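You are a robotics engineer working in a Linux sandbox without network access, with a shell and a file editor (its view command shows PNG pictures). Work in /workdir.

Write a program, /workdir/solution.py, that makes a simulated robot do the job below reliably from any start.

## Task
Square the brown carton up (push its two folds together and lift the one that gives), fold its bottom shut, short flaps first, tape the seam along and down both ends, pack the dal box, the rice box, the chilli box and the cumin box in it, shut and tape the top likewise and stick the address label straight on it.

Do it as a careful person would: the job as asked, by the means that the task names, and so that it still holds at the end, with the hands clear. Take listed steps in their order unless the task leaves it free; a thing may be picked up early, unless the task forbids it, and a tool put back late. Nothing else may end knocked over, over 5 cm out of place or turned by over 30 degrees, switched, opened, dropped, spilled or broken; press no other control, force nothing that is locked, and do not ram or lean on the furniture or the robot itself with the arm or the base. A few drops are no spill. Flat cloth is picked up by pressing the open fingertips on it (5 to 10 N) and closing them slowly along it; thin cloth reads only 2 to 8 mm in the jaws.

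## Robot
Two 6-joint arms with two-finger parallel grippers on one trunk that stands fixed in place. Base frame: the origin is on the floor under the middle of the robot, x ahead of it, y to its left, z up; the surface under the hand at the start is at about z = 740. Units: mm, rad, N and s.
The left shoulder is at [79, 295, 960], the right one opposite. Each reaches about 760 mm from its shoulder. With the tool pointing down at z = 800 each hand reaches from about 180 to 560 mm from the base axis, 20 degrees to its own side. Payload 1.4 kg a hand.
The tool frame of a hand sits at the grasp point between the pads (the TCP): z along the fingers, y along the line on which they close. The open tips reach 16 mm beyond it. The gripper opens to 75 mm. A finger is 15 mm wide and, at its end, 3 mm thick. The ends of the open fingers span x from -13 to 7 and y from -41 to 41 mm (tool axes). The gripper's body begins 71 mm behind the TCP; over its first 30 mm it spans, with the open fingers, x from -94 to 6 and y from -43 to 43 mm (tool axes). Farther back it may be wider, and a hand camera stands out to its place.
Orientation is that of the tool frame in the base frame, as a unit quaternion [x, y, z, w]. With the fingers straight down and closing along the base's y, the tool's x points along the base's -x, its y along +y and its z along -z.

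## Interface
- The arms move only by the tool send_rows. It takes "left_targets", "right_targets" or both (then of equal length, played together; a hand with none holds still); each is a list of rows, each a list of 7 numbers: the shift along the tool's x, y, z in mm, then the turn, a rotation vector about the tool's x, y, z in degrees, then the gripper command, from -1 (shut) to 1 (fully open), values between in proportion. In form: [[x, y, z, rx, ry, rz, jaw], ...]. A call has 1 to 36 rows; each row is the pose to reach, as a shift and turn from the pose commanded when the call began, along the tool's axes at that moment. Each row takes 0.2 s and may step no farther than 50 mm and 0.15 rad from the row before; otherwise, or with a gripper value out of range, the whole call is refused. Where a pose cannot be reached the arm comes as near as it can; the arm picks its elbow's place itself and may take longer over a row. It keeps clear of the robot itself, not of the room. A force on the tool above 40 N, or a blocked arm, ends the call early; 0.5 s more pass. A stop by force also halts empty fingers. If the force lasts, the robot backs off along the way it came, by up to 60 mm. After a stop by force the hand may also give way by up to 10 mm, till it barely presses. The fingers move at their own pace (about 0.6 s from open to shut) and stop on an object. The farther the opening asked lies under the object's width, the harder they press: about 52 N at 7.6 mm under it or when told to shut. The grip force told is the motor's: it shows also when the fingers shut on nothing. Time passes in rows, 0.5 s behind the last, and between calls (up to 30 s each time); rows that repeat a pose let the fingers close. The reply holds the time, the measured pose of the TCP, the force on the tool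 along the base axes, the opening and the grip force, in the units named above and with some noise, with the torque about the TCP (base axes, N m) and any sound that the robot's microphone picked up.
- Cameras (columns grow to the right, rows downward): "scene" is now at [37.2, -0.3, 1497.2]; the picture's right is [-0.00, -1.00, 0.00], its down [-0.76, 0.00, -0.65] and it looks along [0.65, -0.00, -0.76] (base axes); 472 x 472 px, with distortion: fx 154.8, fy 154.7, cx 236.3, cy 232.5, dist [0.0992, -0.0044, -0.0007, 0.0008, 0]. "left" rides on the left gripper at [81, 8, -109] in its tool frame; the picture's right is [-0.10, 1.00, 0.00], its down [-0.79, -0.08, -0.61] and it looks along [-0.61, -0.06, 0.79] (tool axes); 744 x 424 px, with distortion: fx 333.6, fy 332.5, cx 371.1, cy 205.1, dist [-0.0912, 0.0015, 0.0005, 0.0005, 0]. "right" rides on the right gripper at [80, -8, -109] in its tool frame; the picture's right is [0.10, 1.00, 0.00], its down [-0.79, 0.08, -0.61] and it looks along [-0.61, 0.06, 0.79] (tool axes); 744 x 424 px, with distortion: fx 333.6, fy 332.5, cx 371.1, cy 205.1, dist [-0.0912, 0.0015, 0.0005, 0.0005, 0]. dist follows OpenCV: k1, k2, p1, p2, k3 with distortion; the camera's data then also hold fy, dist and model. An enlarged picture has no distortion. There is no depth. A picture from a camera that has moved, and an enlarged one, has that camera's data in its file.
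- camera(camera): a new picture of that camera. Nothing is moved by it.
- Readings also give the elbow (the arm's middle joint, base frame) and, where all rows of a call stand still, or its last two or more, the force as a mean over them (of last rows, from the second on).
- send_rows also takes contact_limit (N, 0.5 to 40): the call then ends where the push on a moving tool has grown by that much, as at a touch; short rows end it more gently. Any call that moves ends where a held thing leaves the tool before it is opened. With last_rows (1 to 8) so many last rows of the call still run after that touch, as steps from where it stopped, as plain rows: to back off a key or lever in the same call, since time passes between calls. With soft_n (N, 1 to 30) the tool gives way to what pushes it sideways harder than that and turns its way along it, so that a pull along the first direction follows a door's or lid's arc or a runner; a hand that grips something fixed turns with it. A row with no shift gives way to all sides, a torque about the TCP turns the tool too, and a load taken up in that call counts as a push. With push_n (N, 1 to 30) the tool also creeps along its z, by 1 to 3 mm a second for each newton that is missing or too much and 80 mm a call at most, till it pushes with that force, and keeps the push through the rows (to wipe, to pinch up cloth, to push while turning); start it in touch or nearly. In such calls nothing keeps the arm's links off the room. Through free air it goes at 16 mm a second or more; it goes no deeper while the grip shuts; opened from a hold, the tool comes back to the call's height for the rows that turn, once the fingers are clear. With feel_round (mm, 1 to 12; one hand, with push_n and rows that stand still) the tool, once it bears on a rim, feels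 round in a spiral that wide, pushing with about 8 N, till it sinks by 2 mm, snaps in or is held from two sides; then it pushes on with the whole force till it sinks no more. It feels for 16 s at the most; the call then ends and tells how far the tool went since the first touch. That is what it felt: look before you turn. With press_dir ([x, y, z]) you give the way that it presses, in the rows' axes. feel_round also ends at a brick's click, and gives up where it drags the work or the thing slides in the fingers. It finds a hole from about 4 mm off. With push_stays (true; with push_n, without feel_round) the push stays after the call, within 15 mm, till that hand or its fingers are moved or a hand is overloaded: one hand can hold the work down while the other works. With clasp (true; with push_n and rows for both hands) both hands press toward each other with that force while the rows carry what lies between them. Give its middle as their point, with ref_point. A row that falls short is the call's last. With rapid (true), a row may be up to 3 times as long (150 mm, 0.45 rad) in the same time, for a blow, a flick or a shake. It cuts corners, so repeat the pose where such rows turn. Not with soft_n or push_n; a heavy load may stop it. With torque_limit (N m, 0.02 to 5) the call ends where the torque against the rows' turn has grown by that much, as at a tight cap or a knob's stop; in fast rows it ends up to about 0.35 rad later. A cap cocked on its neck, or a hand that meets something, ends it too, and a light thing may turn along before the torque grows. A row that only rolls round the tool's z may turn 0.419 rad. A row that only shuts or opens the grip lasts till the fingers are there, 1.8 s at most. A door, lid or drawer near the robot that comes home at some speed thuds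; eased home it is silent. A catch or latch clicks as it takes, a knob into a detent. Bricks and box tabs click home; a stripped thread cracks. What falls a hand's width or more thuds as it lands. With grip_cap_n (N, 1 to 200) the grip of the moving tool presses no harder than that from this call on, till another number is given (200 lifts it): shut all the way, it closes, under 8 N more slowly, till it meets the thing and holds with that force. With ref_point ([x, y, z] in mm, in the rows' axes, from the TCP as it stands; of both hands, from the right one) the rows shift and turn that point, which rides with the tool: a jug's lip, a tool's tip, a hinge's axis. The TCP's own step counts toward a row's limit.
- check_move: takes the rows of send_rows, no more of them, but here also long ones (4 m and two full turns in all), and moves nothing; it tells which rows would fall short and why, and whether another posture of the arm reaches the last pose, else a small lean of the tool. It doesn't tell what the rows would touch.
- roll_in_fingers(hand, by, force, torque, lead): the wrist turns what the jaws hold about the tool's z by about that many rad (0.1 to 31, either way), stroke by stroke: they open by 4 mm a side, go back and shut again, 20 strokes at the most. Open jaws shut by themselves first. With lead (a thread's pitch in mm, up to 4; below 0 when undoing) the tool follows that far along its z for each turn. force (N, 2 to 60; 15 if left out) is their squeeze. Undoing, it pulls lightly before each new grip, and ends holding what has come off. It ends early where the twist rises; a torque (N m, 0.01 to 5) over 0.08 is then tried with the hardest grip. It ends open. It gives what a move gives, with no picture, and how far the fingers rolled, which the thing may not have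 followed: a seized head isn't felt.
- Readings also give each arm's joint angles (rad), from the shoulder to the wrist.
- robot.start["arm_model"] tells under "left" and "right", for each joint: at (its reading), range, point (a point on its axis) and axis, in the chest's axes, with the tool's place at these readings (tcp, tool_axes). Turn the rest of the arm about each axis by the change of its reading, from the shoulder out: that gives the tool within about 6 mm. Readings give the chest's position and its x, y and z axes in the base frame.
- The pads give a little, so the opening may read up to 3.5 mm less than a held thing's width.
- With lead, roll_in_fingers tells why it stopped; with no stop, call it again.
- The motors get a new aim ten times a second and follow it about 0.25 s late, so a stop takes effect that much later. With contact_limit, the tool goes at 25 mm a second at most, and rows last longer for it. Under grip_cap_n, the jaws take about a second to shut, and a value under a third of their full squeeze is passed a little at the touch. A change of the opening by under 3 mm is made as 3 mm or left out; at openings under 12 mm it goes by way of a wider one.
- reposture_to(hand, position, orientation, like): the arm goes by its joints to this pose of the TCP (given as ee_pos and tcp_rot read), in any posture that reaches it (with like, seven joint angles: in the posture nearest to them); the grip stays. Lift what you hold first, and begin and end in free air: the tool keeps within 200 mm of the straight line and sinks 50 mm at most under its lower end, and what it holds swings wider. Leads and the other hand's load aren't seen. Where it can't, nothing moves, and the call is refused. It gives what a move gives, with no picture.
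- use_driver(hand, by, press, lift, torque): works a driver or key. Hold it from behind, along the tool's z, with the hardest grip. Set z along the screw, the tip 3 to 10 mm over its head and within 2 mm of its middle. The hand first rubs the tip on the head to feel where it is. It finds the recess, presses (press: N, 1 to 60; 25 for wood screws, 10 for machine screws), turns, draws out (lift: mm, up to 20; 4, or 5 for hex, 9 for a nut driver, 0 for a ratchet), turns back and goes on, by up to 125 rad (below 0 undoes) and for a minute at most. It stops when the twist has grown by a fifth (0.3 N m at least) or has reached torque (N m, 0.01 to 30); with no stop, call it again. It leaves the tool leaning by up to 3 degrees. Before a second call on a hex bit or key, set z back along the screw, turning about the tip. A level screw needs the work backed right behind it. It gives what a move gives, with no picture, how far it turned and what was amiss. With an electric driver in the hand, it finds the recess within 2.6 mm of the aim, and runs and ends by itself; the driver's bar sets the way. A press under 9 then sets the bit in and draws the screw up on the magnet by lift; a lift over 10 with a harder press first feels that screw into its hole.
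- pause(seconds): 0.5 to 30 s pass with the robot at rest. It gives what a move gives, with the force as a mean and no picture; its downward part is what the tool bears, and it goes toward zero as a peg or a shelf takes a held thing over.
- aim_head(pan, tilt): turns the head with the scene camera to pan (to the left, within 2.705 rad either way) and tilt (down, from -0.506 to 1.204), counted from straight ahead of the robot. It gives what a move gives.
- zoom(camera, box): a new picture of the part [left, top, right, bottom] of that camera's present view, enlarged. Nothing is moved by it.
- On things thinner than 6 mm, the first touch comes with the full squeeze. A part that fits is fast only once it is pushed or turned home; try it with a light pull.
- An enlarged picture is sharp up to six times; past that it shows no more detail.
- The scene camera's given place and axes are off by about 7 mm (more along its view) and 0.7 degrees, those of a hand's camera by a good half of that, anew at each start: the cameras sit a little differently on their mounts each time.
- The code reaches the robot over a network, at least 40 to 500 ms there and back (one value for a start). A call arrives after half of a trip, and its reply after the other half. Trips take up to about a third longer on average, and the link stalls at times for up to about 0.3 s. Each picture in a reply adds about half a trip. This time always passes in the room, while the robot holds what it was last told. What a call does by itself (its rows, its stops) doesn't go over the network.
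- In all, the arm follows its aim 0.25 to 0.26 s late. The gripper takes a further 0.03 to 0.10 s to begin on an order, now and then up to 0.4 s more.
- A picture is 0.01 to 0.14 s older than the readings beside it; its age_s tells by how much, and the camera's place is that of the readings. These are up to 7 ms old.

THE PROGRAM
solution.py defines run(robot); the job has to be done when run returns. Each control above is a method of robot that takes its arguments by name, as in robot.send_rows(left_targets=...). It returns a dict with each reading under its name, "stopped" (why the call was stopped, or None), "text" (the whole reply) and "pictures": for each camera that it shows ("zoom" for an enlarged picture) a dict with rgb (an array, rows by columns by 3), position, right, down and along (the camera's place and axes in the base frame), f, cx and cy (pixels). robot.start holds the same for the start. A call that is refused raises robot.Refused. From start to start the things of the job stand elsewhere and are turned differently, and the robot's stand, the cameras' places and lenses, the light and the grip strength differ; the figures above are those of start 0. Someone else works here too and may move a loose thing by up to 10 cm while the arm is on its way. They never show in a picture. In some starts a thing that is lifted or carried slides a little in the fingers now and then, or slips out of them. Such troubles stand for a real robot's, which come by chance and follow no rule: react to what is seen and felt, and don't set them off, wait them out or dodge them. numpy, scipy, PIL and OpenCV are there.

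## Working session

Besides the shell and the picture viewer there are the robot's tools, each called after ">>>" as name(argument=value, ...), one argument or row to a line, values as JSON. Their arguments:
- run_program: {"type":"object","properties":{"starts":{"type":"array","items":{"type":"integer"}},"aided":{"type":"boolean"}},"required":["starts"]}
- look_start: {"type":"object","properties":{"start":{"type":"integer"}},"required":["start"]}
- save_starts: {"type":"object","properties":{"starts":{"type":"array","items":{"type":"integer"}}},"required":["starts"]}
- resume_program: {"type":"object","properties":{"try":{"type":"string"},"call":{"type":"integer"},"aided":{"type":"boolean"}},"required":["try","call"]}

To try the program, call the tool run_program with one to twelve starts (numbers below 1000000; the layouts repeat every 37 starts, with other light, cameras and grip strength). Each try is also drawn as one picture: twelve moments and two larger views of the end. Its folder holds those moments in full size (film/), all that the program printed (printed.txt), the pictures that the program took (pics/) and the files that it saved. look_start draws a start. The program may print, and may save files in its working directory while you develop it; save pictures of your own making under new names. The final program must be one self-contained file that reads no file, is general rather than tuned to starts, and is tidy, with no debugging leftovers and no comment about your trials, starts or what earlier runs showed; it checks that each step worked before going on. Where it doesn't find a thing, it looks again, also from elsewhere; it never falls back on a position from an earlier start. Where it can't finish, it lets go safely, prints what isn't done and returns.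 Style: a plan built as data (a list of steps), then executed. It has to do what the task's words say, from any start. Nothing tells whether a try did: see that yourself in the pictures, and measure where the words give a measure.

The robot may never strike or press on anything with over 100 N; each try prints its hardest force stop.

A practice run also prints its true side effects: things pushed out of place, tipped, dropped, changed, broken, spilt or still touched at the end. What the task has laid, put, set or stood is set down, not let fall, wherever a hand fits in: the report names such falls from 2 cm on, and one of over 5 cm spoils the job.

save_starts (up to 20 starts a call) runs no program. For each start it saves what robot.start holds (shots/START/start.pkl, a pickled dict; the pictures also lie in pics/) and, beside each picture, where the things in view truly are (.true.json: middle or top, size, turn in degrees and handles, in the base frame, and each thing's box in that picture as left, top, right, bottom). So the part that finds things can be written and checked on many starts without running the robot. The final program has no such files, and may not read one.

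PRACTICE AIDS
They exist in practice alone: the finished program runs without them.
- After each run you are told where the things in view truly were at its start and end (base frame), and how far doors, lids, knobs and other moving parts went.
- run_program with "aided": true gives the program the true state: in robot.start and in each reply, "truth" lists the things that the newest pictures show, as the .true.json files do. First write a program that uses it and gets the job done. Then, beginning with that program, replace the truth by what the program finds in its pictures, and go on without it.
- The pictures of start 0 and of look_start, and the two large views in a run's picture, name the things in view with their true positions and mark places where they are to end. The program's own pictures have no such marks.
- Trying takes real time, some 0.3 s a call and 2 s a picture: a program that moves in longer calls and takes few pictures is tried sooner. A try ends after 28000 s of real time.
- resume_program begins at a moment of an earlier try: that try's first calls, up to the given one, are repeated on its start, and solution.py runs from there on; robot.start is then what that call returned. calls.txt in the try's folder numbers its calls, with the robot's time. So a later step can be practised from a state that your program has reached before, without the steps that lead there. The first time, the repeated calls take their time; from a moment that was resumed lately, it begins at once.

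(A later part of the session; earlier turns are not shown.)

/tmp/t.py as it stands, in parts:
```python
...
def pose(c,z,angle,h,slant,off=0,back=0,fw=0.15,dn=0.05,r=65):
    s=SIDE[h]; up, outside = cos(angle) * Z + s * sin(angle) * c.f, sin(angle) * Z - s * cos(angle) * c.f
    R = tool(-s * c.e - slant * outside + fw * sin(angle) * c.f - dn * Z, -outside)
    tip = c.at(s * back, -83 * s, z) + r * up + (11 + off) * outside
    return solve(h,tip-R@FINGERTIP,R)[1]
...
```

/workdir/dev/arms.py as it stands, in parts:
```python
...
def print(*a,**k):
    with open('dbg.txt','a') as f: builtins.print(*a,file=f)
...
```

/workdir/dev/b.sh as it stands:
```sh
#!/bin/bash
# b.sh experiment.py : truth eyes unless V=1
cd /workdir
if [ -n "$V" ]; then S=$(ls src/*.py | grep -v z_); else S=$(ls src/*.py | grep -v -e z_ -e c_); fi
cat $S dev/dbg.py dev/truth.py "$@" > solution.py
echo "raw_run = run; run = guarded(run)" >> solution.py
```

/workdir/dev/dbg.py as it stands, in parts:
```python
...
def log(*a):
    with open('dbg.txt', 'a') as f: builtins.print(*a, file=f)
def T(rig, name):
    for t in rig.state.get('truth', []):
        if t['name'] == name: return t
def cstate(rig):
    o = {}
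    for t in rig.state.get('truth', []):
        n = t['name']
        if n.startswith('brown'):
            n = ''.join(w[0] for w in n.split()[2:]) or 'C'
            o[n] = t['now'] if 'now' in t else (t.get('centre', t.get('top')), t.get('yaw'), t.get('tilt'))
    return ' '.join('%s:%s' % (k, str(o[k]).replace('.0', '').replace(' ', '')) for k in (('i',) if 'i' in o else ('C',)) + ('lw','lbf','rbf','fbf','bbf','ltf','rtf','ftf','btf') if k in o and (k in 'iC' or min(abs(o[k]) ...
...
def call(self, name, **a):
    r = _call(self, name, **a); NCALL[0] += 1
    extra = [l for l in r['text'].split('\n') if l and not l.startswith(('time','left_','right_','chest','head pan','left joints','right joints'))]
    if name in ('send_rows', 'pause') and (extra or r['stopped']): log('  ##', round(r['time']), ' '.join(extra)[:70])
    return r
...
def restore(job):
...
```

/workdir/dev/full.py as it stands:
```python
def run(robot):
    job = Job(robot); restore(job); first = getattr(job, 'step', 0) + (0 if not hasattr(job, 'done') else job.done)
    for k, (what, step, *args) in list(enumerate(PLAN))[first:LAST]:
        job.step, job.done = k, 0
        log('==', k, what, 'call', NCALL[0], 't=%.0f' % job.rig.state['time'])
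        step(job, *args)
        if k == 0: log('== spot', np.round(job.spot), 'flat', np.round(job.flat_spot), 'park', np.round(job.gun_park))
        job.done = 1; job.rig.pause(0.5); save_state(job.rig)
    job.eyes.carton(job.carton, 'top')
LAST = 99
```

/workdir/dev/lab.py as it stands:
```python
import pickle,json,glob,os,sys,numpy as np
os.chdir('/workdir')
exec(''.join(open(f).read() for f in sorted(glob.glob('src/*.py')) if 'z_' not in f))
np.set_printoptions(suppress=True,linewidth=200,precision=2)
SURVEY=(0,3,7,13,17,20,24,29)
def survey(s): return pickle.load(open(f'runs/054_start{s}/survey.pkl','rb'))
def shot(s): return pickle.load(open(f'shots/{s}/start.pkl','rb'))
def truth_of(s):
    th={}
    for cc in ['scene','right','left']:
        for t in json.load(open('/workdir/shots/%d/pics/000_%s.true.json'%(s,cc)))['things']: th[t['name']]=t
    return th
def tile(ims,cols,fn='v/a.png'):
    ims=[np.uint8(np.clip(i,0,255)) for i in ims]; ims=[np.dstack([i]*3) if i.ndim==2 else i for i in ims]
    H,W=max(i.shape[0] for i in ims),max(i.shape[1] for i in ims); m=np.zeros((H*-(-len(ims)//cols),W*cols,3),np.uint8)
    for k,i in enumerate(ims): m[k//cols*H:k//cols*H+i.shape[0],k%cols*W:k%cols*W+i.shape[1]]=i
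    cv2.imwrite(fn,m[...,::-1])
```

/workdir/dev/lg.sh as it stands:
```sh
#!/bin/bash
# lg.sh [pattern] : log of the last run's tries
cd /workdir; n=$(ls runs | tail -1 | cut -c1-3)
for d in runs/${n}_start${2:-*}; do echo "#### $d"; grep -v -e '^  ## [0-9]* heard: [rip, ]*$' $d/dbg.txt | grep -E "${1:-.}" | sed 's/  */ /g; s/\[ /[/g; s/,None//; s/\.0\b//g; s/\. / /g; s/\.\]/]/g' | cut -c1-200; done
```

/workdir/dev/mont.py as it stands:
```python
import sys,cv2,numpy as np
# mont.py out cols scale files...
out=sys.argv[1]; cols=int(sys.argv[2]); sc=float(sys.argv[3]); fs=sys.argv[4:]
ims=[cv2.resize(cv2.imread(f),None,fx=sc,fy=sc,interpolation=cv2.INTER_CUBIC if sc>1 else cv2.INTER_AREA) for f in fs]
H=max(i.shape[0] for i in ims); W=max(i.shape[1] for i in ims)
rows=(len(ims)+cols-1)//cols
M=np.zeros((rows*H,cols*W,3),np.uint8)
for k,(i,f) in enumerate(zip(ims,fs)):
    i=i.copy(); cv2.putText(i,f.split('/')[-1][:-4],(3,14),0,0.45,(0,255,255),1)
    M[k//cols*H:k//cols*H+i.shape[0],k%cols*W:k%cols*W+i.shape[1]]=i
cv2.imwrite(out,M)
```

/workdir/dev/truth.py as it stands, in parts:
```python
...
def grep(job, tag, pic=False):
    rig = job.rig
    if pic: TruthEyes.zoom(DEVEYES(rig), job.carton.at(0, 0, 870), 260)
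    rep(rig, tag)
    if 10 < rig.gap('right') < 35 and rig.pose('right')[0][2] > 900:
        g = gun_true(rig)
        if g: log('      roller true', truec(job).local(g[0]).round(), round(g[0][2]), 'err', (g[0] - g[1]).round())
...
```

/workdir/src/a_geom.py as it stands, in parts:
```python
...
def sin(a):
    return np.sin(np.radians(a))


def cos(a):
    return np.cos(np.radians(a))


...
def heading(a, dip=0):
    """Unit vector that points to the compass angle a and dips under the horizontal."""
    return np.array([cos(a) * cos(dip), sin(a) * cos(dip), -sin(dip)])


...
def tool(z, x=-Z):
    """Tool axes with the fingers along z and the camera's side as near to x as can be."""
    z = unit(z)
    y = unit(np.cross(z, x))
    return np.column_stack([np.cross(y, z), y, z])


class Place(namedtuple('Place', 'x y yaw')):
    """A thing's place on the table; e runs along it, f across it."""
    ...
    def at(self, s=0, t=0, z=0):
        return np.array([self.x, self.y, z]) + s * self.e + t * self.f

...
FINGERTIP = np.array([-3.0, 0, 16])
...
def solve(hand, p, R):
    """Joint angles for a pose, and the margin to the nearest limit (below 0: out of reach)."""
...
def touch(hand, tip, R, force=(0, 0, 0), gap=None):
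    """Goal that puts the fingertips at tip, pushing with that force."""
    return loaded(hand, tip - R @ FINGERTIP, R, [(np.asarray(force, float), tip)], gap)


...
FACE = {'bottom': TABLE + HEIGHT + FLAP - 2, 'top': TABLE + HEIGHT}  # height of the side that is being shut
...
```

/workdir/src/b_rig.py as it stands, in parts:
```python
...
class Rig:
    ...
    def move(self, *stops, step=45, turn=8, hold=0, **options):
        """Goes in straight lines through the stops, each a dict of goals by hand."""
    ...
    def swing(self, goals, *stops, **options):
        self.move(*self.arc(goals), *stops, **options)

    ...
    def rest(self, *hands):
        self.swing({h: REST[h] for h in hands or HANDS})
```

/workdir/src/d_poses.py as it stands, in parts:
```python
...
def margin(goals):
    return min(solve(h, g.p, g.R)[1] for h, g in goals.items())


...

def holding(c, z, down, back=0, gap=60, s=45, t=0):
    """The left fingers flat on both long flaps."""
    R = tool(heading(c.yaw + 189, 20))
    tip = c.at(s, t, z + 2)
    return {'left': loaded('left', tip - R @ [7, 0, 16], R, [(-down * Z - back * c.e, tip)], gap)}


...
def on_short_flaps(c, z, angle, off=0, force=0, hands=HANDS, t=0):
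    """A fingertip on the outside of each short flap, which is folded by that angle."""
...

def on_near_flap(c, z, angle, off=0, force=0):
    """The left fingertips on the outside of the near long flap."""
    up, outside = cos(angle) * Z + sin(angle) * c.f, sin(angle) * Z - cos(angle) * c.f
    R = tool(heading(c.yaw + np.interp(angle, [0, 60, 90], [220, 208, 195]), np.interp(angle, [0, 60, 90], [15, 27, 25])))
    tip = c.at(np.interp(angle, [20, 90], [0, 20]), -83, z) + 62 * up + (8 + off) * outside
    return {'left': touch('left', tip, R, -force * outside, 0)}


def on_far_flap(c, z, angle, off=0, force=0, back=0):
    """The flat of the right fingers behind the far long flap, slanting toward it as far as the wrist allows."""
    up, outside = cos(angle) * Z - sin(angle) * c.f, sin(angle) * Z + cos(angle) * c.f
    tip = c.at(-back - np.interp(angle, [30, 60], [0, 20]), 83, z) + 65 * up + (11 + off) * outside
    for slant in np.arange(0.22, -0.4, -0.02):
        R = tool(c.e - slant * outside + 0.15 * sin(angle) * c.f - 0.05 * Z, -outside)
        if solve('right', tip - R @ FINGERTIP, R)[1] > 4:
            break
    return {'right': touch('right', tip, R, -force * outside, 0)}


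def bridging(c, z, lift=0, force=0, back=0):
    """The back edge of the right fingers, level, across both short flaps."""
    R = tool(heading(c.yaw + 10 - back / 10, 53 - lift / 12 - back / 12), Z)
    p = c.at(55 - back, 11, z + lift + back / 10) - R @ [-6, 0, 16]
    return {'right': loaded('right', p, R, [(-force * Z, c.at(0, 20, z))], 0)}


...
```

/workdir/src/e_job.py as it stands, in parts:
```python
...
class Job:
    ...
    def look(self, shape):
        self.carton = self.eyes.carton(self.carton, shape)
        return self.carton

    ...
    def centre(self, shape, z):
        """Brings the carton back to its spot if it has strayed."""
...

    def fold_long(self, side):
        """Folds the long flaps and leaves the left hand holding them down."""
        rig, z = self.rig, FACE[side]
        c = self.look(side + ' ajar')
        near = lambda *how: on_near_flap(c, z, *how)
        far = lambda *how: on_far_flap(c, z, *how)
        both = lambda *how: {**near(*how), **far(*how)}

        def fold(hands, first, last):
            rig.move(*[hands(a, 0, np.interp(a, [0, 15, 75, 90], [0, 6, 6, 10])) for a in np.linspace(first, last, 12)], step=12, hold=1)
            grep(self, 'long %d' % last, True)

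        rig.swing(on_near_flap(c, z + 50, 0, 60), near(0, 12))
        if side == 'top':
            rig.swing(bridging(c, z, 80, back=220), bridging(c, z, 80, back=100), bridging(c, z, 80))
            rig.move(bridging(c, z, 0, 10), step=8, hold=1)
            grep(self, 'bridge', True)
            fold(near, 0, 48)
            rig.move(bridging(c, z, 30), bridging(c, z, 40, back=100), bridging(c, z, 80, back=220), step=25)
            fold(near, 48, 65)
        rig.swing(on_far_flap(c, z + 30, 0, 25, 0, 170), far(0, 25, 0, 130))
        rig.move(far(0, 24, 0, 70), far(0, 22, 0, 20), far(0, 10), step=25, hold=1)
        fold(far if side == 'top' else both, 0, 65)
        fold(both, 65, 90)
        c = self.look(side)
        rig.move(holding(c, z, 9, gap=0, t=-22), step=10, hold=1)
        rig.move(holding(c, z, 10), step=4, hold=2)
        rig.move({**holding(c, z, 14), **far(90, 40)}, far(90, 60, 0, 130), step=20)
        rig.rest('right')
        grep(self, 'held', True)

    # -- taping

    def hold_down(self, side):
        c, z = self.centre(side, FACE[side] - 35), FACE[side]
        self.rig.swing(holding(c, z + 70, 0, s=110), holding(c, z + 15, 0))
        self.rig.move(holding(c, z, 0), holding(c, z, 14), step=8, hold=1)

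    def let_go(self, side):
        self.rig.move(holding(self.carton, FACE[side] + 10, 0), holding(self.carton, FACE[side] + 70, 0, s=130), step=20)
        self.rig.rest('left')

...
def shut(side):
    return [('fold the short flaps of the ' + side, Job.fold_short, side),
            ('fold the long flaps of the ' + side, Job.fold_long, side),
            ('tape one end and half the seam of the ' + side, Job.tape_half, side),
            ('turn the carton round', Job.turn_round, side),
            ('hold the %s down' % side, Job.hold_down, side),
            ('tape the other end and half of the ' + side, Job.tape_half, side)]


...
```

View /workdir/v/a.png

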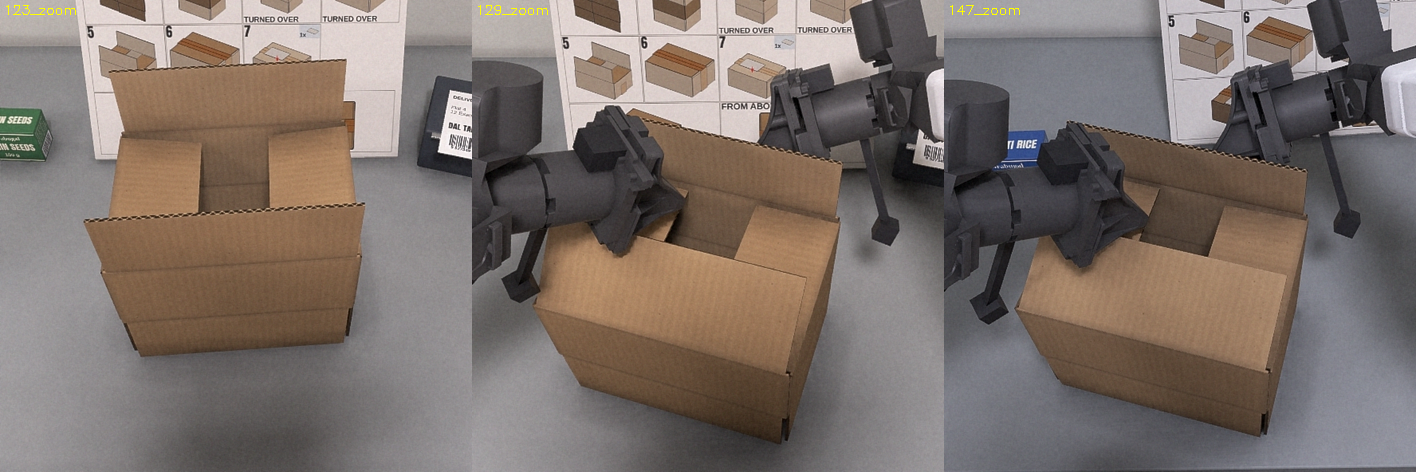

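```bash
cd /workdir; cat > /tmp/ed.py <<'EOF'
import re
def sub(fn, old, new, count=1):
    s = open(fn).read(); assert old in s, old[:60]; open(fn, 'w').write(s.replace(old, new, count))
def between(fn, a, b, new):
    s = open(fn).read(); i = s.index(a); j = s.index(b, i + 1); open(fn, 'w').write(s[:i] + new + s[j:])
EOF
cp /tmp/ed.py dev/ed.py; cat > /tmp/e1.py <<'EOF'
exec(open('dev/ed.py').read())
between('src/d_poses.py', 'def on_near_flap', 'def on_far_flap', '''def on_near_flap(c, z, angle, off=0, force=0):
    """Both open left fingertips on the outside of the near long flap, which keeps the carton from twisting."""
    up, outside = cos(angle) * Z + sin(angle) * c.f, sin(angle) * Z - cos(angle) * c.f
    R = tool(heading(c.yaw - 90, np.interp(angle, [0, 90], [28, 42])))
    tip = c.at(-5, -83, z) + np.interp(angle, [0, 90], [60, 64]) * up + (8 + off) * outside
    return {'left': touch('left', tip, R, -force * outside, 75)}


''')
sub('src/d_poses.py', "c.at(-back - np.interp(angle, [30, 60], [0, 20]), 83, z) + 65 * up", "c.at(-back - np.interp(angle, [30, 60], [5, 20]), 83, z) + 68 * up")
between('src/e_job.py', '    def fold_long', '    # -- taping', '''    def fold_long(self, side):
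        """Creases the near long flap, holds the carton down by it and creases the far one."""
        rig, z = self.rig, FACE[side]
        c = self.look(side + ' ajar')
        push = lambda angle: np.interp(angle, [0, 15], [0, 6])
        near = lambda *how: on_near_flap(c, z, *how)
        far = lambda *how: on_far_flap(c, z, *how)

        def fold(hands, first, last):
            rig.move(*[hands(a, 0, push(a)) for a in np.linspace(first, last, 14)], step=12, hold=1)
            grep(self, 'long %d' % last, True)

        def reach_behind(height):
            rig.swing(on_far_flap(c, height + 40, 0, 25, 0, 170), on_far_flap(c, height, 0, 25, 0, 130))
            rig.move(*[on_far_flap(c, height, 0, off, 0, back) for off, back in ((24, 70), (22, 20), (8, 0))], step=25, hold=1)

        rig.swing(on_near_flap(c, z + 60, 0, 40), near(0, 12))
        if side == 'top':
            rig.swing(bridging(c, z, 80, back=220), bridging(c, z, 80, back=100), bridging(c, z, 80))
            rig.move(bridging(c, z, 0, 10), step=8, hold=1)
            grep(self, 'bridge', True)
            fold(near, 0, 48)
            rig.move(bridging(c, z, 30), bridging(c, z, 40, back=100), bridging(c, z, 80, back=220), step=25)
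            fold(near, 48, 90)
            reach_behind(z)
        else:
            reach_behind(z - 18)
            fold(lambda a, off, force: {**near(a, off, force), **on_far_flap(c, z - 18, 0, 0, force * cos(a))}, 0, 90)
        rig.move({**near(90, 0, 24), **far(0, 6)}, step=10, hold=1)
        fold(far, 0, 90)
        rig.move(far(90, 0, 10), hold=25)
        grep(self, 'shut')
        rig.move(*[{**near(a, 8), **far(a, 8)} for a in (90, 75, 60, 45)], step=15)
        rig.move({**near(40, 60), **far(40, 50, 0, 130)})
        rig.rest()

''')
between('src/e_job.py', '    def hold_down', '    def let_go', '''    def hold_down(self, side):
        c, z = self.centre(side, FACE[side] - 35), FACE[side]
        grep(self, 'creased')
        self.rig.swing(holding(c, z + 110, 0, s=110), holding(c, z + 65, 0))
        self.rig.move(holding(c, z + 30, 4), holding(c, z, 12), holding(c, z, 22), step=8, hold=1)
        grep(self, 'held', True)

''')
sub('src/e_job.py', "            ('tape one end and half", "            ('hold the %s down' % side, Job.hold_down, side),\n            ('tape one end and half")
sub('src/d_poses.py', "gap=60, s=45", "gap=66, s=45")
EOF
python3 /tmp/e1.py; dev/b.sh dev/full.py; for s in 24 7 3; do L=1 S=$s python3 dev/dry2.py 2>&1 | grep -v -e '^== [0-9]' -e 'low 7[12]' | cut -c1-170 | head -12; done; cat dev/dry2.py | head -50
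```

```text
== spot [448.  41.  93.] flat [447.  66.  93.] park [ 372. -432.   39.]
  !! reach right 6 17 [524.  29. 984.] [18. 69. 44.  5.  3. 65.] 0.5 ['run:1125', 'fold_long:341', 'fold:323']
  low 828 near 4 ['fold_long:346']
  low 871 near 10 ['fold_long:335', 'fold:323']
  low 811 near 13 ['fold_long:336']
  low 751 near 5 ['fold_long:346']
dry ok 1113 s 345 calls
== spot [448.  41.  93.] flat [447.  66.  93.] park [ 371. -517. -117.]
  !! reach right 6 17 [524.  29. 984.] [18. 69. 44.  5.  3. 65.] 0.5 ['run:1125', 'fold_long:341', 'fold:323']
  low 828 near 4 ['fold_long:346']
  low 871 near 10 ['fold_long:335', 'fold:323']
  low 811 near 13 ['fold_long:336']
  low 751 near 5 ['fold_long:346']
dry ok 1151 s 356 calls
== spot [448.  41.  93.] flat [447.  66.  93.] park [ 344. -555. -124.]
  !! reach right 6 17 [524.  29. 984.] [18. 69. 44.  5.  3. 65.] 0.5 ['run:1125', 'fold_long:341', 'fold:323']
  low 828 near 4 ['fold_long:346']
  low 871 near 10 ['fold_long:335', 'fold:323']
  low 811 near 13 ['fold_long:336']
  low 751 near 5 ['fold_long:346']
dry ok 1165 s 355 calls
"""dry2.py [run call] : runs solution.py against a kinematic stand-in; reports reach and clearances"""
import sys,pickle,os,builtins,traceback,numpy as np
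g={}; exec(open('/workdir/solution.py').read(),g); Rot=g['Rotation']; SIDE=g['SIDE']
SC=None
if os.environ.get('S'):
    import glob; f=glob.glob('/workdir/runs/*_start%s/scene.pkl'%os.environ['S']); f2=glob.glob('/workdir/runs/054_start%s/survey.pkl'%os.environ['S'])
    SC=pickle.load(open(f[0],'rb')) if f else pickle.load(open(f2[0],'rb'))[0][1] if f2 else None
def log(*a):
    if '!!' in str(a[0]) or os.environ.get('L') and '==' in str(a[0]): print(*a)
g['log']=log; g['save_state']=lambda r:None
def hand_pts(gap,h):
    P=[]
    for z,x0,t in ((16,-6,3),(0,-22,5),(-20,-42,13),(-40,-65,25),(-50,-94,28),(-65,-94,28)):
        for x in np.linspace(x0,7,4):
            for s in (1,-1): P+=[[x,s*(gap/2+t),z],[x,s*gap/2,z]]
    P+=[[x,y,z] for x in np.linspace(-94,6,5) for y in (-43,-20,0,20,43) for z in (-70,-88)]
    P+=[[-44+30*np.cos(a),30*np.sin(a),z] for a in np.arange(0,6.28,0.785) for z in (-110,-140,-170,-195)]
    P+=[[x,8*SIDE[h]+y,z] for x in (65,95) for y in(-12,12) for z in (-105,-132)]+[[30,0,-120]]
    return np.array(P,float)
def body(h,p,R,gap):
    P=p+hand_pts(gap,h)@R.T; j=g['chain'](h,g['solve'](h,p,R)[0])[2]; a=[j[k][0] for k in (2,3,4)]
    L=np.vstack([np.linspace(a[0],a[1],8),np.linspace(a[1],a[2],3)])
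    return np.vstack([P,L]),np.r_[np.zeros(len(P)),np.full(len(L),35.)]
class Fake:
    class Refused(Exception): pass
    def __init__(s,aim,t): s.c={h:list(aim[h]) for h in aim}; s.t=t; s.n=0; s.start=s.rd(); s.rows=[]
    def rd(s):
        o={'time':s.t,'stopped':None,'text':'heard: rip','truth':g.get('DRYTRUTH',[])}
        for h,(p,R,gap) in s.c.items():
            o.update({h+'_ee_pos':list(p),h+'_tcp_rot':Rot.from_matrix(R).as_quat(),h+'_contact_force':[0,0,0],h+'_wrist_torque':[0,0,0],h+'_finger_gap':max(gap,{'left':46,'right':22}[h]),h+'_grip_force':0})
        o['pictures']={k:dict(position=np.array([37,0,1497.]),right=[0,-1,0],down=[-.76,0,-.65],along=[.65,0,-.76],f=155,cx=236,cy=232) for k in ('scene','left','right','zoom')}
        if SC: o['pictures']['scene']=SC
        return o
    def send_rows(s,**k):
        c0={h:list(v) for h,v in s.c.items()}; hs=[h for h in SIDE if h+'_targets' in k]; n=len(k[hs[0]+'_targets']); low=near=1e9; s.n+=1
        for i in range(n):
            for h in hs:
                r=np.array(k[h+'_targets'][i]); p,R,_=c0[h]; new=[p+R@r[:3],R@Rot.from_rotvec(r[3:6],degrees=True).as_matrix(),(r[6]+1)*37.5]
                assert np.linalg.norm(new[0]-s.c[h][0])<50 and Rot.from_matrix(new[1].T@s.c[h][1]).magnitude()<0.15
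                s.c[h]=new
            B={h:body(h,*s.c[h]) for h in SIDE}; low=min(low,*[(B[h][0][:,2]-B[h][1]).min() for h in hs])
            near=min(near,(np.linalg.norm(B['left'][0][:,None]-B['right'][0][None],axis=2)-B['left'][1][:,None]-B['right'][1]).min())
            s.rows.append(([f.name+':%d'%f.lineno for f in traceback.extract_stack() if f.name not in ('<module>','run','send','send_rows','call','move','swing')],{h:B[h][0] for h in SIDE}))
        if low<730 or near<25: print('  low %.0f near %.0f'%(low,near),s.rows[-1][0])
        s.t+=n*.2+.7; return s.rd()
    def __getattr__(s,n): return lambda **k:s.rd()
best=None
if os.environ.get('S'):
    import json; th={}
    for cc in ['scene','right','left']:
```

```bash
cd /workdir; cat > /tmp/e1.py <<'EOF'
exec(open('dev/ed.py').read())
sub('src/d_poses.py', "c.at(-5, -83, z) + np.interp(angle, [0, 90], [60, 64])", "c.at(np.interp(angle, [50, 90], [0, 15]), -83, z) + np.interp(angle, [0, 90], [60, 63])")
sub('src/d_poses.py', "[30, 60], [5, 20]), 83, z) + 68 * up", "[30, 70], [5, 25]), 83, z) + np.interp(angle, [45, 90], [68, 60]) * up")
sub('src/e_job.py', "rig.move({**near(40, 60), **far(40, 50, 0, 130)})", "rig.move({**near(40, 70), **far(40, 50, 0, 130)})")
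sub('src/d_poses.py', "if solve('right', tip - R @ FINGERTIP, R)[1] > 4:", "if solve('right', tip - R @ FINGERTIP, R)[1] > 4 + force / 3:")
sub('dev/dry2.py', "P+=[[x,s*(gap/2+t),z],[x,s*gap/2,z]]", "P+=[[x,s*min(gap/2+t,max(43,gap/2+t/2)),z],[x,s*gap/2,z]]")
EOF
python3 /tmp/e1.py; sed -i 's/^LAST = .*/LAST = 9/' dev/full.py; dev/b.sh dev/full.py; for s in 24 ; do L=1 S=$s python3 dev/dry2.py 2>&1 | grep -v -e '^== [0-9]' -e 'low 7[12]' | cut -c1-170 | head -12; done
```

```text
== spot [448.  41.  93.] flat [447.  66.  93.] park [ 372. -432.   39.]
  low 830 near 25 ['fold_long:346']
dry ok 233 s 78 calls
```

>>> resume_program(
  try="058_start7",
  call=112,
  aided=true,
)

```text
start 7: the program ran to its end; ended at 334 s after 30 calls; force stops 0; side effects: kit carton back bottom is still touched; picture: runs/059_start7/film.png
truly, at the start (base frame, mm): dal box middle [325.0, 212.0, 773.0], turned 136.0 degrees; brown carton inside top [411.0, -1.0, 828.0], turned -85.0 degrees; rice box middle [560.0, 304.0, 773.0], turned 102.0 degrees; chilli box middle [635.0, 34.0, 770.0], turned -93.0 degrees; cumin box middle [468.0, 210.0, 770.0], turned 0.0 degrees; address label middle [659.0, -411.0, 815.0], turned -89.0 degrees; brown carton back bottom flap middle [378.0, -175.0, 752.0], turned to 0.0 degrees (shut 90.0, open 0.0); brown carton front bottom flap middle [362.0, -6.0, 742.0], turned to 0.0 degrees (shut 90.0, open 0.0); brown carton back wall middle [471.0, -166.0, 752.0], turned to 178.0 degrees (shut 90.0, open 0.0); brown carton left bottom flap middle [362.0, 30.0, 749.0], turned to 0.0 degrees (shut 90.0, open 0.0); brown carton left wall middle [452.0, 38.0, 749.0], turned to 2.0 degrees (shut 90.0, open 0.0); brown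 carton back top flap middle [565.0, -157.0, 752.0], turned to 0.0 degrees (shut 90.0, open 0.0); brown carton front top flap middle [549.0, 12.0, 742.0], turned to 0.0 degrees (shut 90.0, open 0.0); brown carton left top flap middle [541.0, 47.0, 749.0], turned to 0.0 degrees (shut 90.0, open 0.0); red tape gun middle [436.0, -494.0, 769.0], turned 12.0 degrees
truly, at the end (base frame, mm): brown carton middle [383.0, 37.0, 876.0], turned -85.0 degrees; dal box middle [322.0, 421.0, 773.0], turned -179.0 degrees; brown carton inside top [469.0, 45.0, 921.0], turned -85.0 degrees; rice box middle [637.0, 303.0, 773.0], turned -88.0 degrees; chilli box middle [614.0, 426.0, 770.0], turned -180.0 degrees; cumin box middle [461.0, 444.0, 770.0], turned 2.0 degrees; address label middle [659.0, -411.0, 815.0], turned -89.0 degrees; brown carton left bottom flap middle [461.0, 120.0, 923.0], turned to 90.9 degrees (shut 90.0, open 0.0); brown carton back bottom flap middle [513.0, 43.0, 927.0], turned to 90.3 degrees (shut 90.0, open 0.0); brown carton left wall middle [458.0, 163.0, 876.0], turned to 87.7 degrees (shut 90.0, open 0.0); brown carton front bottom flap middle [384.0, 37.0, 970.0], turned to 1.4 degrees (shut 90.0, open 0.0); brown carton back wall middle [556.0, 47.0, 876.0], turned to 92.3 degrees (shut 90.0, open 0.0); brown carton right bottom flap middle [479.0, -36.0, 922.0], turned to 91.7 degrees (shut 90.0, open 0.0); brown carton left top flap middle [458.0, 163.0, 787.0], turned to 0.0 degrees (shut 90.0, open 0.0); brown carton front top flap middle [382.0, 37.0, 783.0], turned to -0.8 degrees (shut 90.0, open 0.0); brown carton back top flap middle [555.0, 47.0, 783.0], turned to 1.6 degrees (shut 90.0, open 0.0)
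truly, parts that move: brown carton back bottom flap turns from 90 (shut) to 0 (open) degrees: 0 at the start, -1.5 to 90.3 on the way, 90.3 at the end; brown carton front bottom flap turns from 90 (shut) to 0 (open) degrees: 0 at the start, -1.5 to 4.4 on the way, 1.4 at the end; brown carton back wall turns from 90 (shut) to 0 (open) degrees: 178 at the start, 45 to 178 on the way, 92.3 at the end; brown carton left bottom flap turns from 90 (shut) to 0 (open) degrees: 0 at the start, 0 to 149.8 on the way, 90.9 at the end; brown carton left wall turns from 90 (shut) to 0 (open) degrees: 2 at the start, 2 to 135 on the way, 87.7 at the end; brown carton back top flap turns from 90 (shut) to 0 (open) degrees: 0 at the start, 0 to 2.9 on the way, 1.6 at the end; brown carton front top flap turns from 90 (shut) to 0 (open) degrees: 0 at the start, -4.6 to 1.9 on the way, -0.8 at the end; brown carton left top flap turns from 90 (shut) to 0 (open) degrees: 0 at the start, 0 to 0 on the way, 0 at the end
```

```bash
cd /workdir; dev/lg.sh; python3 dev/mont.py v/a.png 3 1 $(ls runs/059_start7/pics/*zoom.png | sed -n '2,4p')
```

```text
#### runs/059_start7
restored 263.1 263.1
== 7 fold the long flaps of the bottom call 0 t=263
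 carton bottom ajar [446 66 96] guess [439 61 99]
long 90 t=280 l tip[391 78 921] e[-12 -11 15] F[-8 -1 8] g75 | r tip[560 68 979] e[19 -3 1] F[7 1 1] g0 i:([477,71,921],-87) lw:87.7 lbf:95.2 rbf:93.9 fbf:4.4 bbf:10.2 ftf:-4.6 btf:2.7
long 90 t=288 l tip[320 134 834] e[-7 2 -3] F[-2 0 0] g75 | r tip[470 43 942] e[10 10 42] F[2 0 6] g0 i:([466,67,921],-94) lw:87.7
shut t=294 l tip[320 134 834] e[-6 2 -3] F[-1 0 0] g75 | r tip[469 44 940] e[20 18 67] F[1 1 10] g0 i:([466,67,921],-94) lw:87.7
== 8 hold the bottom down call 16 t=305
 carton bottom [519 61 78] guess [446 66 96]
 carton bottom [468 45 95] guess [448 41 93]
creased t=322 i:([468,45,921],-85)
held t=333 l tip[470 92 925] e[69 -31 95] F[-1 0 17] g66 i:([469,45,921],-85) lw:87.7
```

View /workdir/v/a.png

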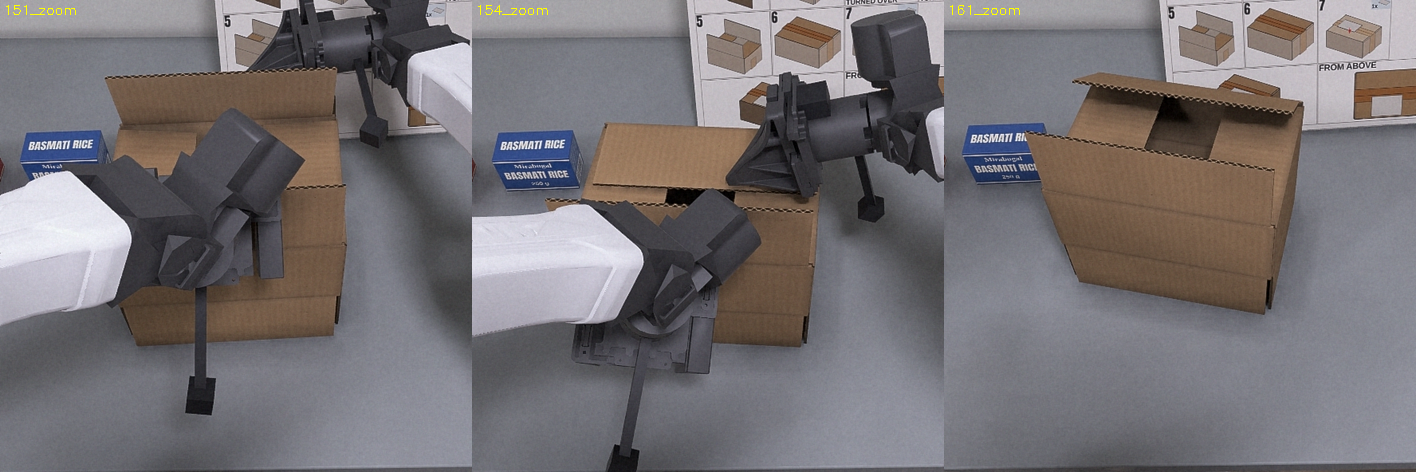

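```bash
cd /workdir; cat > dev/e21.py <<'EOF'
def run(robot):
    job = Job(robot); restore(job); rig = job.rig; z = FACE['bottom']
    c = job.look('bottom ajar')
    R = tool(heading(c.yaw - 90, 25))
    near = lambda t, h, F=0, D=0: {'left': touch('left', c.at(0, -83 + t, z + h), R, F * c.f - D * Z, 75)}
    far = lambda F: on_far_flap(c, z - 25, 0, 0, F)
    rig.swing(near(-50, 110), near(-20, 64))
    rig.swing(on_far_flap(c, z + 20, 0, 25, 0, 170), on_far_flap(c, z - 25, 0, 25, 0, 130))
    rig.move(*[on_far_flap(c, z - 25, 0, off, 0, back) for off, back in ((24, 70), (22, 20), (8, 0))], step=25, hold=1)
    def r(tag):
        rig.call('pause', seconds=0.5)
        if T(rig, 'brown carton front bottom flap') is None: rig.call('camera', camera='scene')
        log(tag, 'L', (rig.tip('left') - c.at(0, -83, z)).round(), 'e', (rig.pose('left')[0] - rig.aim['left'].p).round(), np.round(rig.state['left_contact_force']),
            'R', (rig.tip('right') - c.at(0, 83, z)).round(), (rig.pose('right')[0] - rig.aim['right'].p).round(), np.round(rig.state['right_contact_force']), cstate(rig))
    r('start')
    for t, h, F in ((-8, 64, 3), (-6, 64, 6), (0, 64, 9), (10, 64, 9), (25, 62, 9), (40, 58, 9), (50, 48, 7)):
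        rig.move({**near(t, h, F), **far(F)}, step=8, hold=1); r('%d %d %d' % (t, h, F))
    grep(job, 'end', True)
EOF
dev/b.sh dev/e21.py
```

```text
(no output)
```

>>> resume_program(
  try="058_start7",
  call=112,
  aided=true,
)

```text
start 7: the program ran to its end; ended at 293 s after 22 calls; force stops 0; side effects: kit carton back bottom is still touched; kit carton front bottom is still touched; picture: runs/060_start7/film.png
truly, at the start (base frame, mm): dal box middle [325.0, 212.0, 773.0], turned 136.0 degrees; brown carton inside top [411.0, -1.0, 828.0], turned -85.0 degrees; rice box middle [560.0, 304.0, 773.0], turned 102.0 degrees; chilli box middle [635.0, 34.0, 770.0], turned -93.0 degrees; cumin box middle [468.0, 210.0, 770.0], turned 0.0 degrees; address label middle [659.0, -411.0, 815.0], turned -89.0 degrees; brown carton back bottom flap middle [378.0, -175.0, 752.0], turned to 0.0 degrees (shut 90.0, open 0.0); brown carton front bottom flap middle [362.0, -6.0, 742.0], turned to 0.0 degrees (shut 90.0, open 0.0); brown carton back wall middle [471.0, -166.0, 752.0], turned to 178.0 degrees (shut 90.0, open 0.0); brown carton left bottom flap middle [362.0, 30.0, 749.0], turned to 0.0 degrees (shut 90.0, open 0.0); brown carton left wall middle [452.0, 38.0, 749.0], turned to 2.0 degrees (shut 90.0, open 0.0); brown carton back top flap middle [565.0, -157.0, 752.0], turned to 0.0 degrees (shut 90.0, open 0.0); brown carton front top flap middle [549.0, 12.0, 742.0], turned to 0.0 degrees (shut 90.0, open 0.0); brown carton left top flap middle [541.0, 47.0, 749.0], turned to 0.0 degrees (shut 90.0, open 0.0); red tape gun middle [436.0, -494.0, 769.0], turned 12.0 degrees
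truly, at the end (base frame, mm): brown carton middle [355.0, 95.0, 876.0], turned -98.0 degrees; dal box middle [322.0, 421.0, 773.0], turned -179.0 degrees; brown carton inside top [441.0, 83.0, 921.0], turned -98.0 degrees; rice box middle [637.0, 303.0, 773.0], turned -88.0 degrees; chilli box middle [614.0, 426.0, 770.0], turned -180.0 degrees; cumin box middle [461.0, 444.0, 770.0], turned 2.0 degrees; address label middle [659.0, -411.0, 815.0], turned -89.0 degrees; brown carton back bottom flap middle [521.0, 69.0, 970.0], turned to 6.9 degrees (shut 90.0, open 0.0); brown carton front bottom flap middle [382.0, 92.0, 961.0], turned to 39.3 degrees (shut 90.0, open 0.0); brown carton back wall middle [526.0, 68.0, 876.0], turned to 90.9 degrees (shut 90.0, open 0.0); brown carton right bottom flap middle [430.0, 4.0, 922.0], turned to 91.7 degrees (shut 90.0, open 0.0); brown carton left bottom flap middle [451.0, 160.0, 922.0], turned to 91.2 degrees (shut 90.0, open 0.0); brown carton right wall middle [423.0, -39.0, 876.0], turned to 89.1 degrees (shut 90.0, open 0.0); brown carton left wall middle [458.0, 202.0, 876.0], turned to 89.1 degrees (shut 90.0, open 0.0); brown carton front top flap middle [355.0, 95.0, 783.0], turned to 0.5 degrees (shut 90.0, open 0.0); brown carton right top flap middle [423.0, -39.0, 787.0], turned to 0.0 degrees (shut 90.0, open 0.0)
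truly, parts that move: brown carton back bottom flap turns from 90 (shut) to 0 (open) degrees: 0 at the start, -1.5 to 6.9 on the way, 6.9 at the end; brown carton front bottom flap turns from 90 (shut) to 0 (open) degrees: 0 at the start, -1.5 to 39.3 on the way, 39.3 at the end; brown carton back wall turns from 90 (shut) to 0 (open) degrees: 178 at the start, 90.9 to 178 on the way, 90.9 at the end; brown carton left bottom flap turns from 90 (shut) to 0 (open) degrees: 0 at the start, 0 to 98.7 on the way, 91.2 at the end; brown carton left wall turns from 90 (shut) to 0 (open) degrees: 2 at the start, 2 to 89.1 on the way, 89.1 at the end; brown carton back top flap turns from 90 (shut) to 0 (open) degrees: 0 at the start, 0 to 1.4 on the way, 0.5 at the end; brown carton front top flap turns from 90 (shut) to 0 (open) degrees: 0 at the start, 0 to 0.5 on the way, 0.5 at the end; brown carton left top flap turns from 90 (shut) to 0 (open) degrees: 0 at the start, 0 to 0 on the way, 0 at the end
```

```bash
cd /workdir; dev/lg.sh
```

```text
#### runs/060_start7
restored 263.1 263.1
 carton bottom ajar [446 66 96] guess [439 61 99]
start L [-23 -2 64] e [-3 -0 -0] [-1 -0 0] R [20 -6 44] [0 -3 0] [-3 -1 0] i:([446,66,921],-84) lw:87.7 lbf:98.7 rbf:99
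-8 64 3 L [-5 1 68] e [-3 -0 -2] [-1 -0 -0] R [4 -5 39] [5 -2 -7] [3 0 -1] i:([440,66,921],-84) lw:87.7 lbf:96.6 rbf:97.1
-6 64 6 L [-1 2 70] e [-7 -2 -5] [-2 -0 0] R [-2 -4 41] [12 -3 -6] [6 1 -0] i:([436,65,921],-83) lw:87.7 lbf:96.5 rbf:96.4 fbf:6.6 bbf:3.3
 !! reach right 1 3 [508 61 977] [22 71 43 -5 3 73] 0.5 ['<module>:75', 'run:1041', 'run:1136']
0 64 9 L [11 4 80] e [-7 -4 -1] [-4 -0 1] R [-4 -0 44] [17 -3 -3] [7 2 -0] i:([435,69,921],-84) lw:87.7 lbf:95.4 rbf:95 fbf:13.2 bbf:5.3
 !! reach right 0 3 [508 61 977] [22 71 43 -5 3 73] 0.5 ['<module>:75', 'run:1041', 'run:1136']
10 64 9 L [22 8 82] e [-6 -1 0] [-5 0 2] R [-4 -0 43] [18 -2 -4] [8 1 -0] i:([438,82,921],-92) lw:87.7 lbf:95 rbf:94.3 fbf:15.2 bbf:6.1
 !! reach right 0 3 [508 61 977] [22 71 43 -5 3 73] 0.5 ['<module>:75', 'run:1041', 'run:1136']
25 62 9 L [36 15 82] e [-7 4 1] [-5 0 1] R [-4 -0 43] [18 -2 -4] [7 2 0] i:([438,82,921],-92) lw:87.7 fbf:24.1 bbf:6.3
 !! reach right 0 3 [508 61 977] [22 71 43 -5 3 73] 0.5 ['<module>:75', 'run:1041', 'run:1136']
40 58 9 L [50 19 76] e [-9 7 -2] [-6 1 1] R [-4 -0 43] [18 -2 -4] [8 2 0] i:([439,83,921],-98) fbf:31.9 bbf:6.9
50 48 7 L [60 18 69] e [-5 6 5] [-4 1 2] R [-4 -4 47] [14 -3 -0] [2 -0 0] i:([441,83,921],-98) fbf:39.3 bbf:6.9
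end t=293 l tip[423 75 998] e[-5 6 5] F[-4 1 2] g75 | r tip[525 71 976] e[14 -3 0] F[2 0 0] g0 C:([355,95,876],-98,90) fbf:39.3 bbf:6.9
```

```bash
cd /workdir; cat > /tmp/t.py <<'EOF'
exec(open('dev/lab.py').read())
for xy in ((448,41),(446,66),(470,60),(420,40),(448,-30),(430,130)):
  for yaw in (96,85,78):
    c=Place(*xy,yaw); o=[]
    for z,a,F in ((FACE['bottom']-25,0,7),(FACE['bottom'],20,7),(FACE['bottom'],60,7),(FACE['top'],10,7)):
        g=on_far_flap(c,z,a,0,0)['right']; out=sin(a)*Z+cos(a)*c.f
        o.append('%4.0f/%3.0f'%(np.degrees(np.arcsin(-g.R[:,2]@out)),margin(on_far_flap(c,z,a,0,F))))
    print(xy,yaw,*o, 'near',round(margin(on_near_flap(c,FACE['bottom'],0,0,7))),'short',round(margin(on_short_flaps(c,FACE['bottom'],0))),round(margin(on_short_flaps(c,FACE['bottom'],90))),'hold',round(margin(holding(c,FACE['bottom'],22))))
EOF
python3 /tmp/t.py
```

```text
(448, 41) 96    6/  1    7/  3   11/ 19    7/  1 near 30 short 20 38 hold 41
(448, 41) 85   12/  1   11/  8   11/ 26   11/  4 near 41 short 12 30 hold 38
(448, 41) 78   12/  6   11/ 13   11/ 32   11/  9 near 44 short 10 26 hold 37
(446, 66) 96    6/  1    8/  4   11/ 20    8/  1 near 31 short 17 36 hold 40
(446, 66) 85   12/  2   11/ 10   11/ 28   11/  6 near 44 short 10 28 hold 37
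(446, 66) 78   12/  8   11/ 16   11/ 35   11/ 11 near 40 short 6 25 hold 32
(470, 60) 96    1/  5    5/  5   11/ 20    5/  2 near 34 short 18 37 hold 40
(470, 60) 85   12/  2   11/  9   11/ 27   11/  5 near 46 short 11 28 hold 38
(470, 60) 78   12/  7   11/ 14   11/ 33   11/ 10 near 44 short 9 25 hold 30
(420, 40) 96    7/  1   11/  4   11/ 19    9/  1 near 27 short 20 39 hold 40
(420, 40) 85   12/  1   11/  9   11/ 27   11/  4 near 37 short 12 31 hold 38
(420, 40) 78   12/  6   11/ 14   11/ 33   11/ 10 near 42 short 10 26 hold 37
(448, -30) 96   -1/  1    1/  1   11/ 17   -1/  1 near 27 short 12 30 hold 47
(448, -30) 85    7/  1   11/  5   11/ 20   10/  1 near 36 short 20 37 hold 40
(448, -30) 78   12/  1   11/  7   11/ 25   11/  3 near 44 short 14 31 hold 38
(430, 130) 96    5/  7    8/  9   11/ 25    8/  6 near 35 short 10 29 hold 38
(430, 130) 85   12/  9   11/ 16   11/ 35   11/ 12 near 35 short 0 24 hold 27
(430, 130) 78   12/ 15   11/ 22   11/ 42   11/ 18 near 31 short 0 23 hold 8
```

```bash
cd /workdir; ls runs/060_start7/film | tail -3; python3 dev/mont.py v/a.png 2 1.3 $(ls runs/060_start7/pics/*zoom.png | tail -1) runs/060_start7/film/$(ls runs/060_start7/film | tail -1)
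```

```text
09_293s.png
10_293s.png
11_293s.png
```

View /workdir/v/a.png

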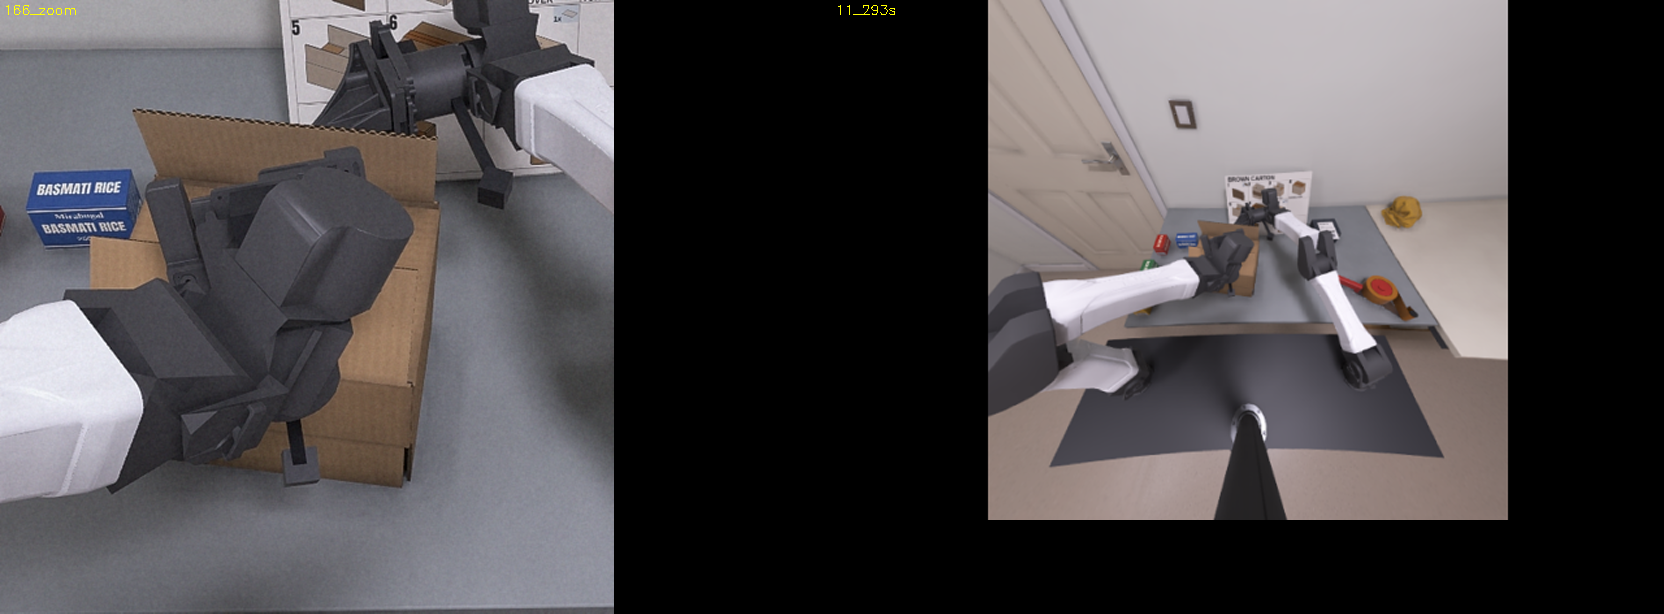

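```bash
cd /workdir; cat > /tmp/e1.py <<'EOF'
exec(open('dev/ed.py').read())
between('src/d_poses.py', 'def on_near_flap', 'def on_far_flap', '''def on_near_flap(c, z, angle, off=0, force=0, s=-35):
    """The left fingertips on the outside of the near long flap."""
    up, outside = cos(angle) * Z + sin(angle) * c.f, sin(angle) * Z - cos(angle) * c.f
    R = tool(heading(c.yaw + 225, np.interp(angle, [0, 90], [15, 45])))
    tip = c.at(s, -83, z) + np.interp(angle, [45, 90], [64, 58]) * up + (8 + off) * outside
    return {'left': touch('left', tip, R, -force * outside, 0)}


''')
sub('src/d_poses.py', "[30, 70], [5, 25])", "[30, 70], [10, 25])")
between('src/e_job.py', '    def fold_long', '    # -- taping', '''    def fold_long(self, side):
        """Creases the near long flap, holds the carton down by it and creases the far one."""
        rig, z = self.rig, FACE[side]
        c = self.look(side + ' ajar')
        near = lambda *how: on_near_flap(c, z, *how)
        far = lambda *how: on_far_flap(c, z, *how)
        beside = lambda angle, off, force: near(angle, off, force, np.interp(angle, [55, 90], [-35, 20]))
        backed = lambda angle, off, force: {**beside(angle, off, force),
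                                            **on_far_flap(c, z - 25, 0, 0, force * np.interp(angle, [35, 80], [1, 0]))}

        def fold(hands, first, last):
            rig.move(*[hands(a, 0, np.interp(a, [0, 12], [0, 7])) for a in np.linspace(first, last, 16)], step=12, hold=1)
            grep(self, 'long %d' % last, True)

        def reach_behind(height):
            rig.swing(on_far_flap(c, height + 40, 0, 25, 0, 170), on_far_flap(c, height, 0, 25, 0, 130))
            rig.move(*[on_far_flap(c, height, 0, off, 0, back) for off, back in ((24, 70), (22, 20), (8, 0))], step=25, hold=1)

        rig.swing(on_near_flap(c, z + 60, 0, 50, s=40), near(0, 12))
        if side == 'top':
            rig.swing(bridging(c, z, 80, back=220), bridging(c, z, 80, back=100), bridging(c, z, 80))
            rig.move(bridging(c, z, 0, 10), step=8, hold=1)
            grep(self, 'bridge', True)
            fold(near, 0, 48)
            rig.move(bridging(c, z, 30), bridging(c, z, 40, back=100), bridging(c, z, 80, back=220), step=25)
            fold(beside, 48, 90)
            reach_behind(z)
        else:
            reach_behind(z - 25)
            fold(backed, 0, 45)
            fold(backed, 45, 90)
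        rig.move({**beside(90, 0, 22), **far(0, 6)}, step=10, hold=1)
        fold(far, 0, 90)
        rig.move(far(90, 0, 10), hold=25)
        grep(self, 'shut')
        rig.move(*[{**near(a, 8, 0, 20), **far(a, 8)} for a in (90, 75, 60, 45)], step=15)
        rig.move({**near(40, 70, 0, 60), **far(40, 50, 0, 130)})
        rig.rest()

''')
EOF
python3 /tmp/e1.py; sed -i 's/^LAST = .*/LAST = 99/' dev/full.py; dev/b.sh dev/full.py; for s in 24 ; do L=1 S=$s python3 dev/dry2.py 2>&1 | grep -v -e '^== [0-9]' -e 'low 7[12]' | cut -c1-170 | head -12; done;  sed -i 's/^LAST = .*/LAST = 9/' dev/full.py; dev/b.sh dev/full.py
```

```text
== spot [448.  41.  93.] flat [447.  66.  93.] park [ 372. -432.   39.]
  !! reach right 13 17 [518.  24. 976.] [18. 65. 53. -7.  3. 70.] 0.5 ['run:1128', 'fold_long:343', 'fold:325']
  low 846 near 5 ['fold_long:337', 'fold:325']
  low 811 near 6 ['fold_long:338']
dry ok 1116 s 346 calls
```

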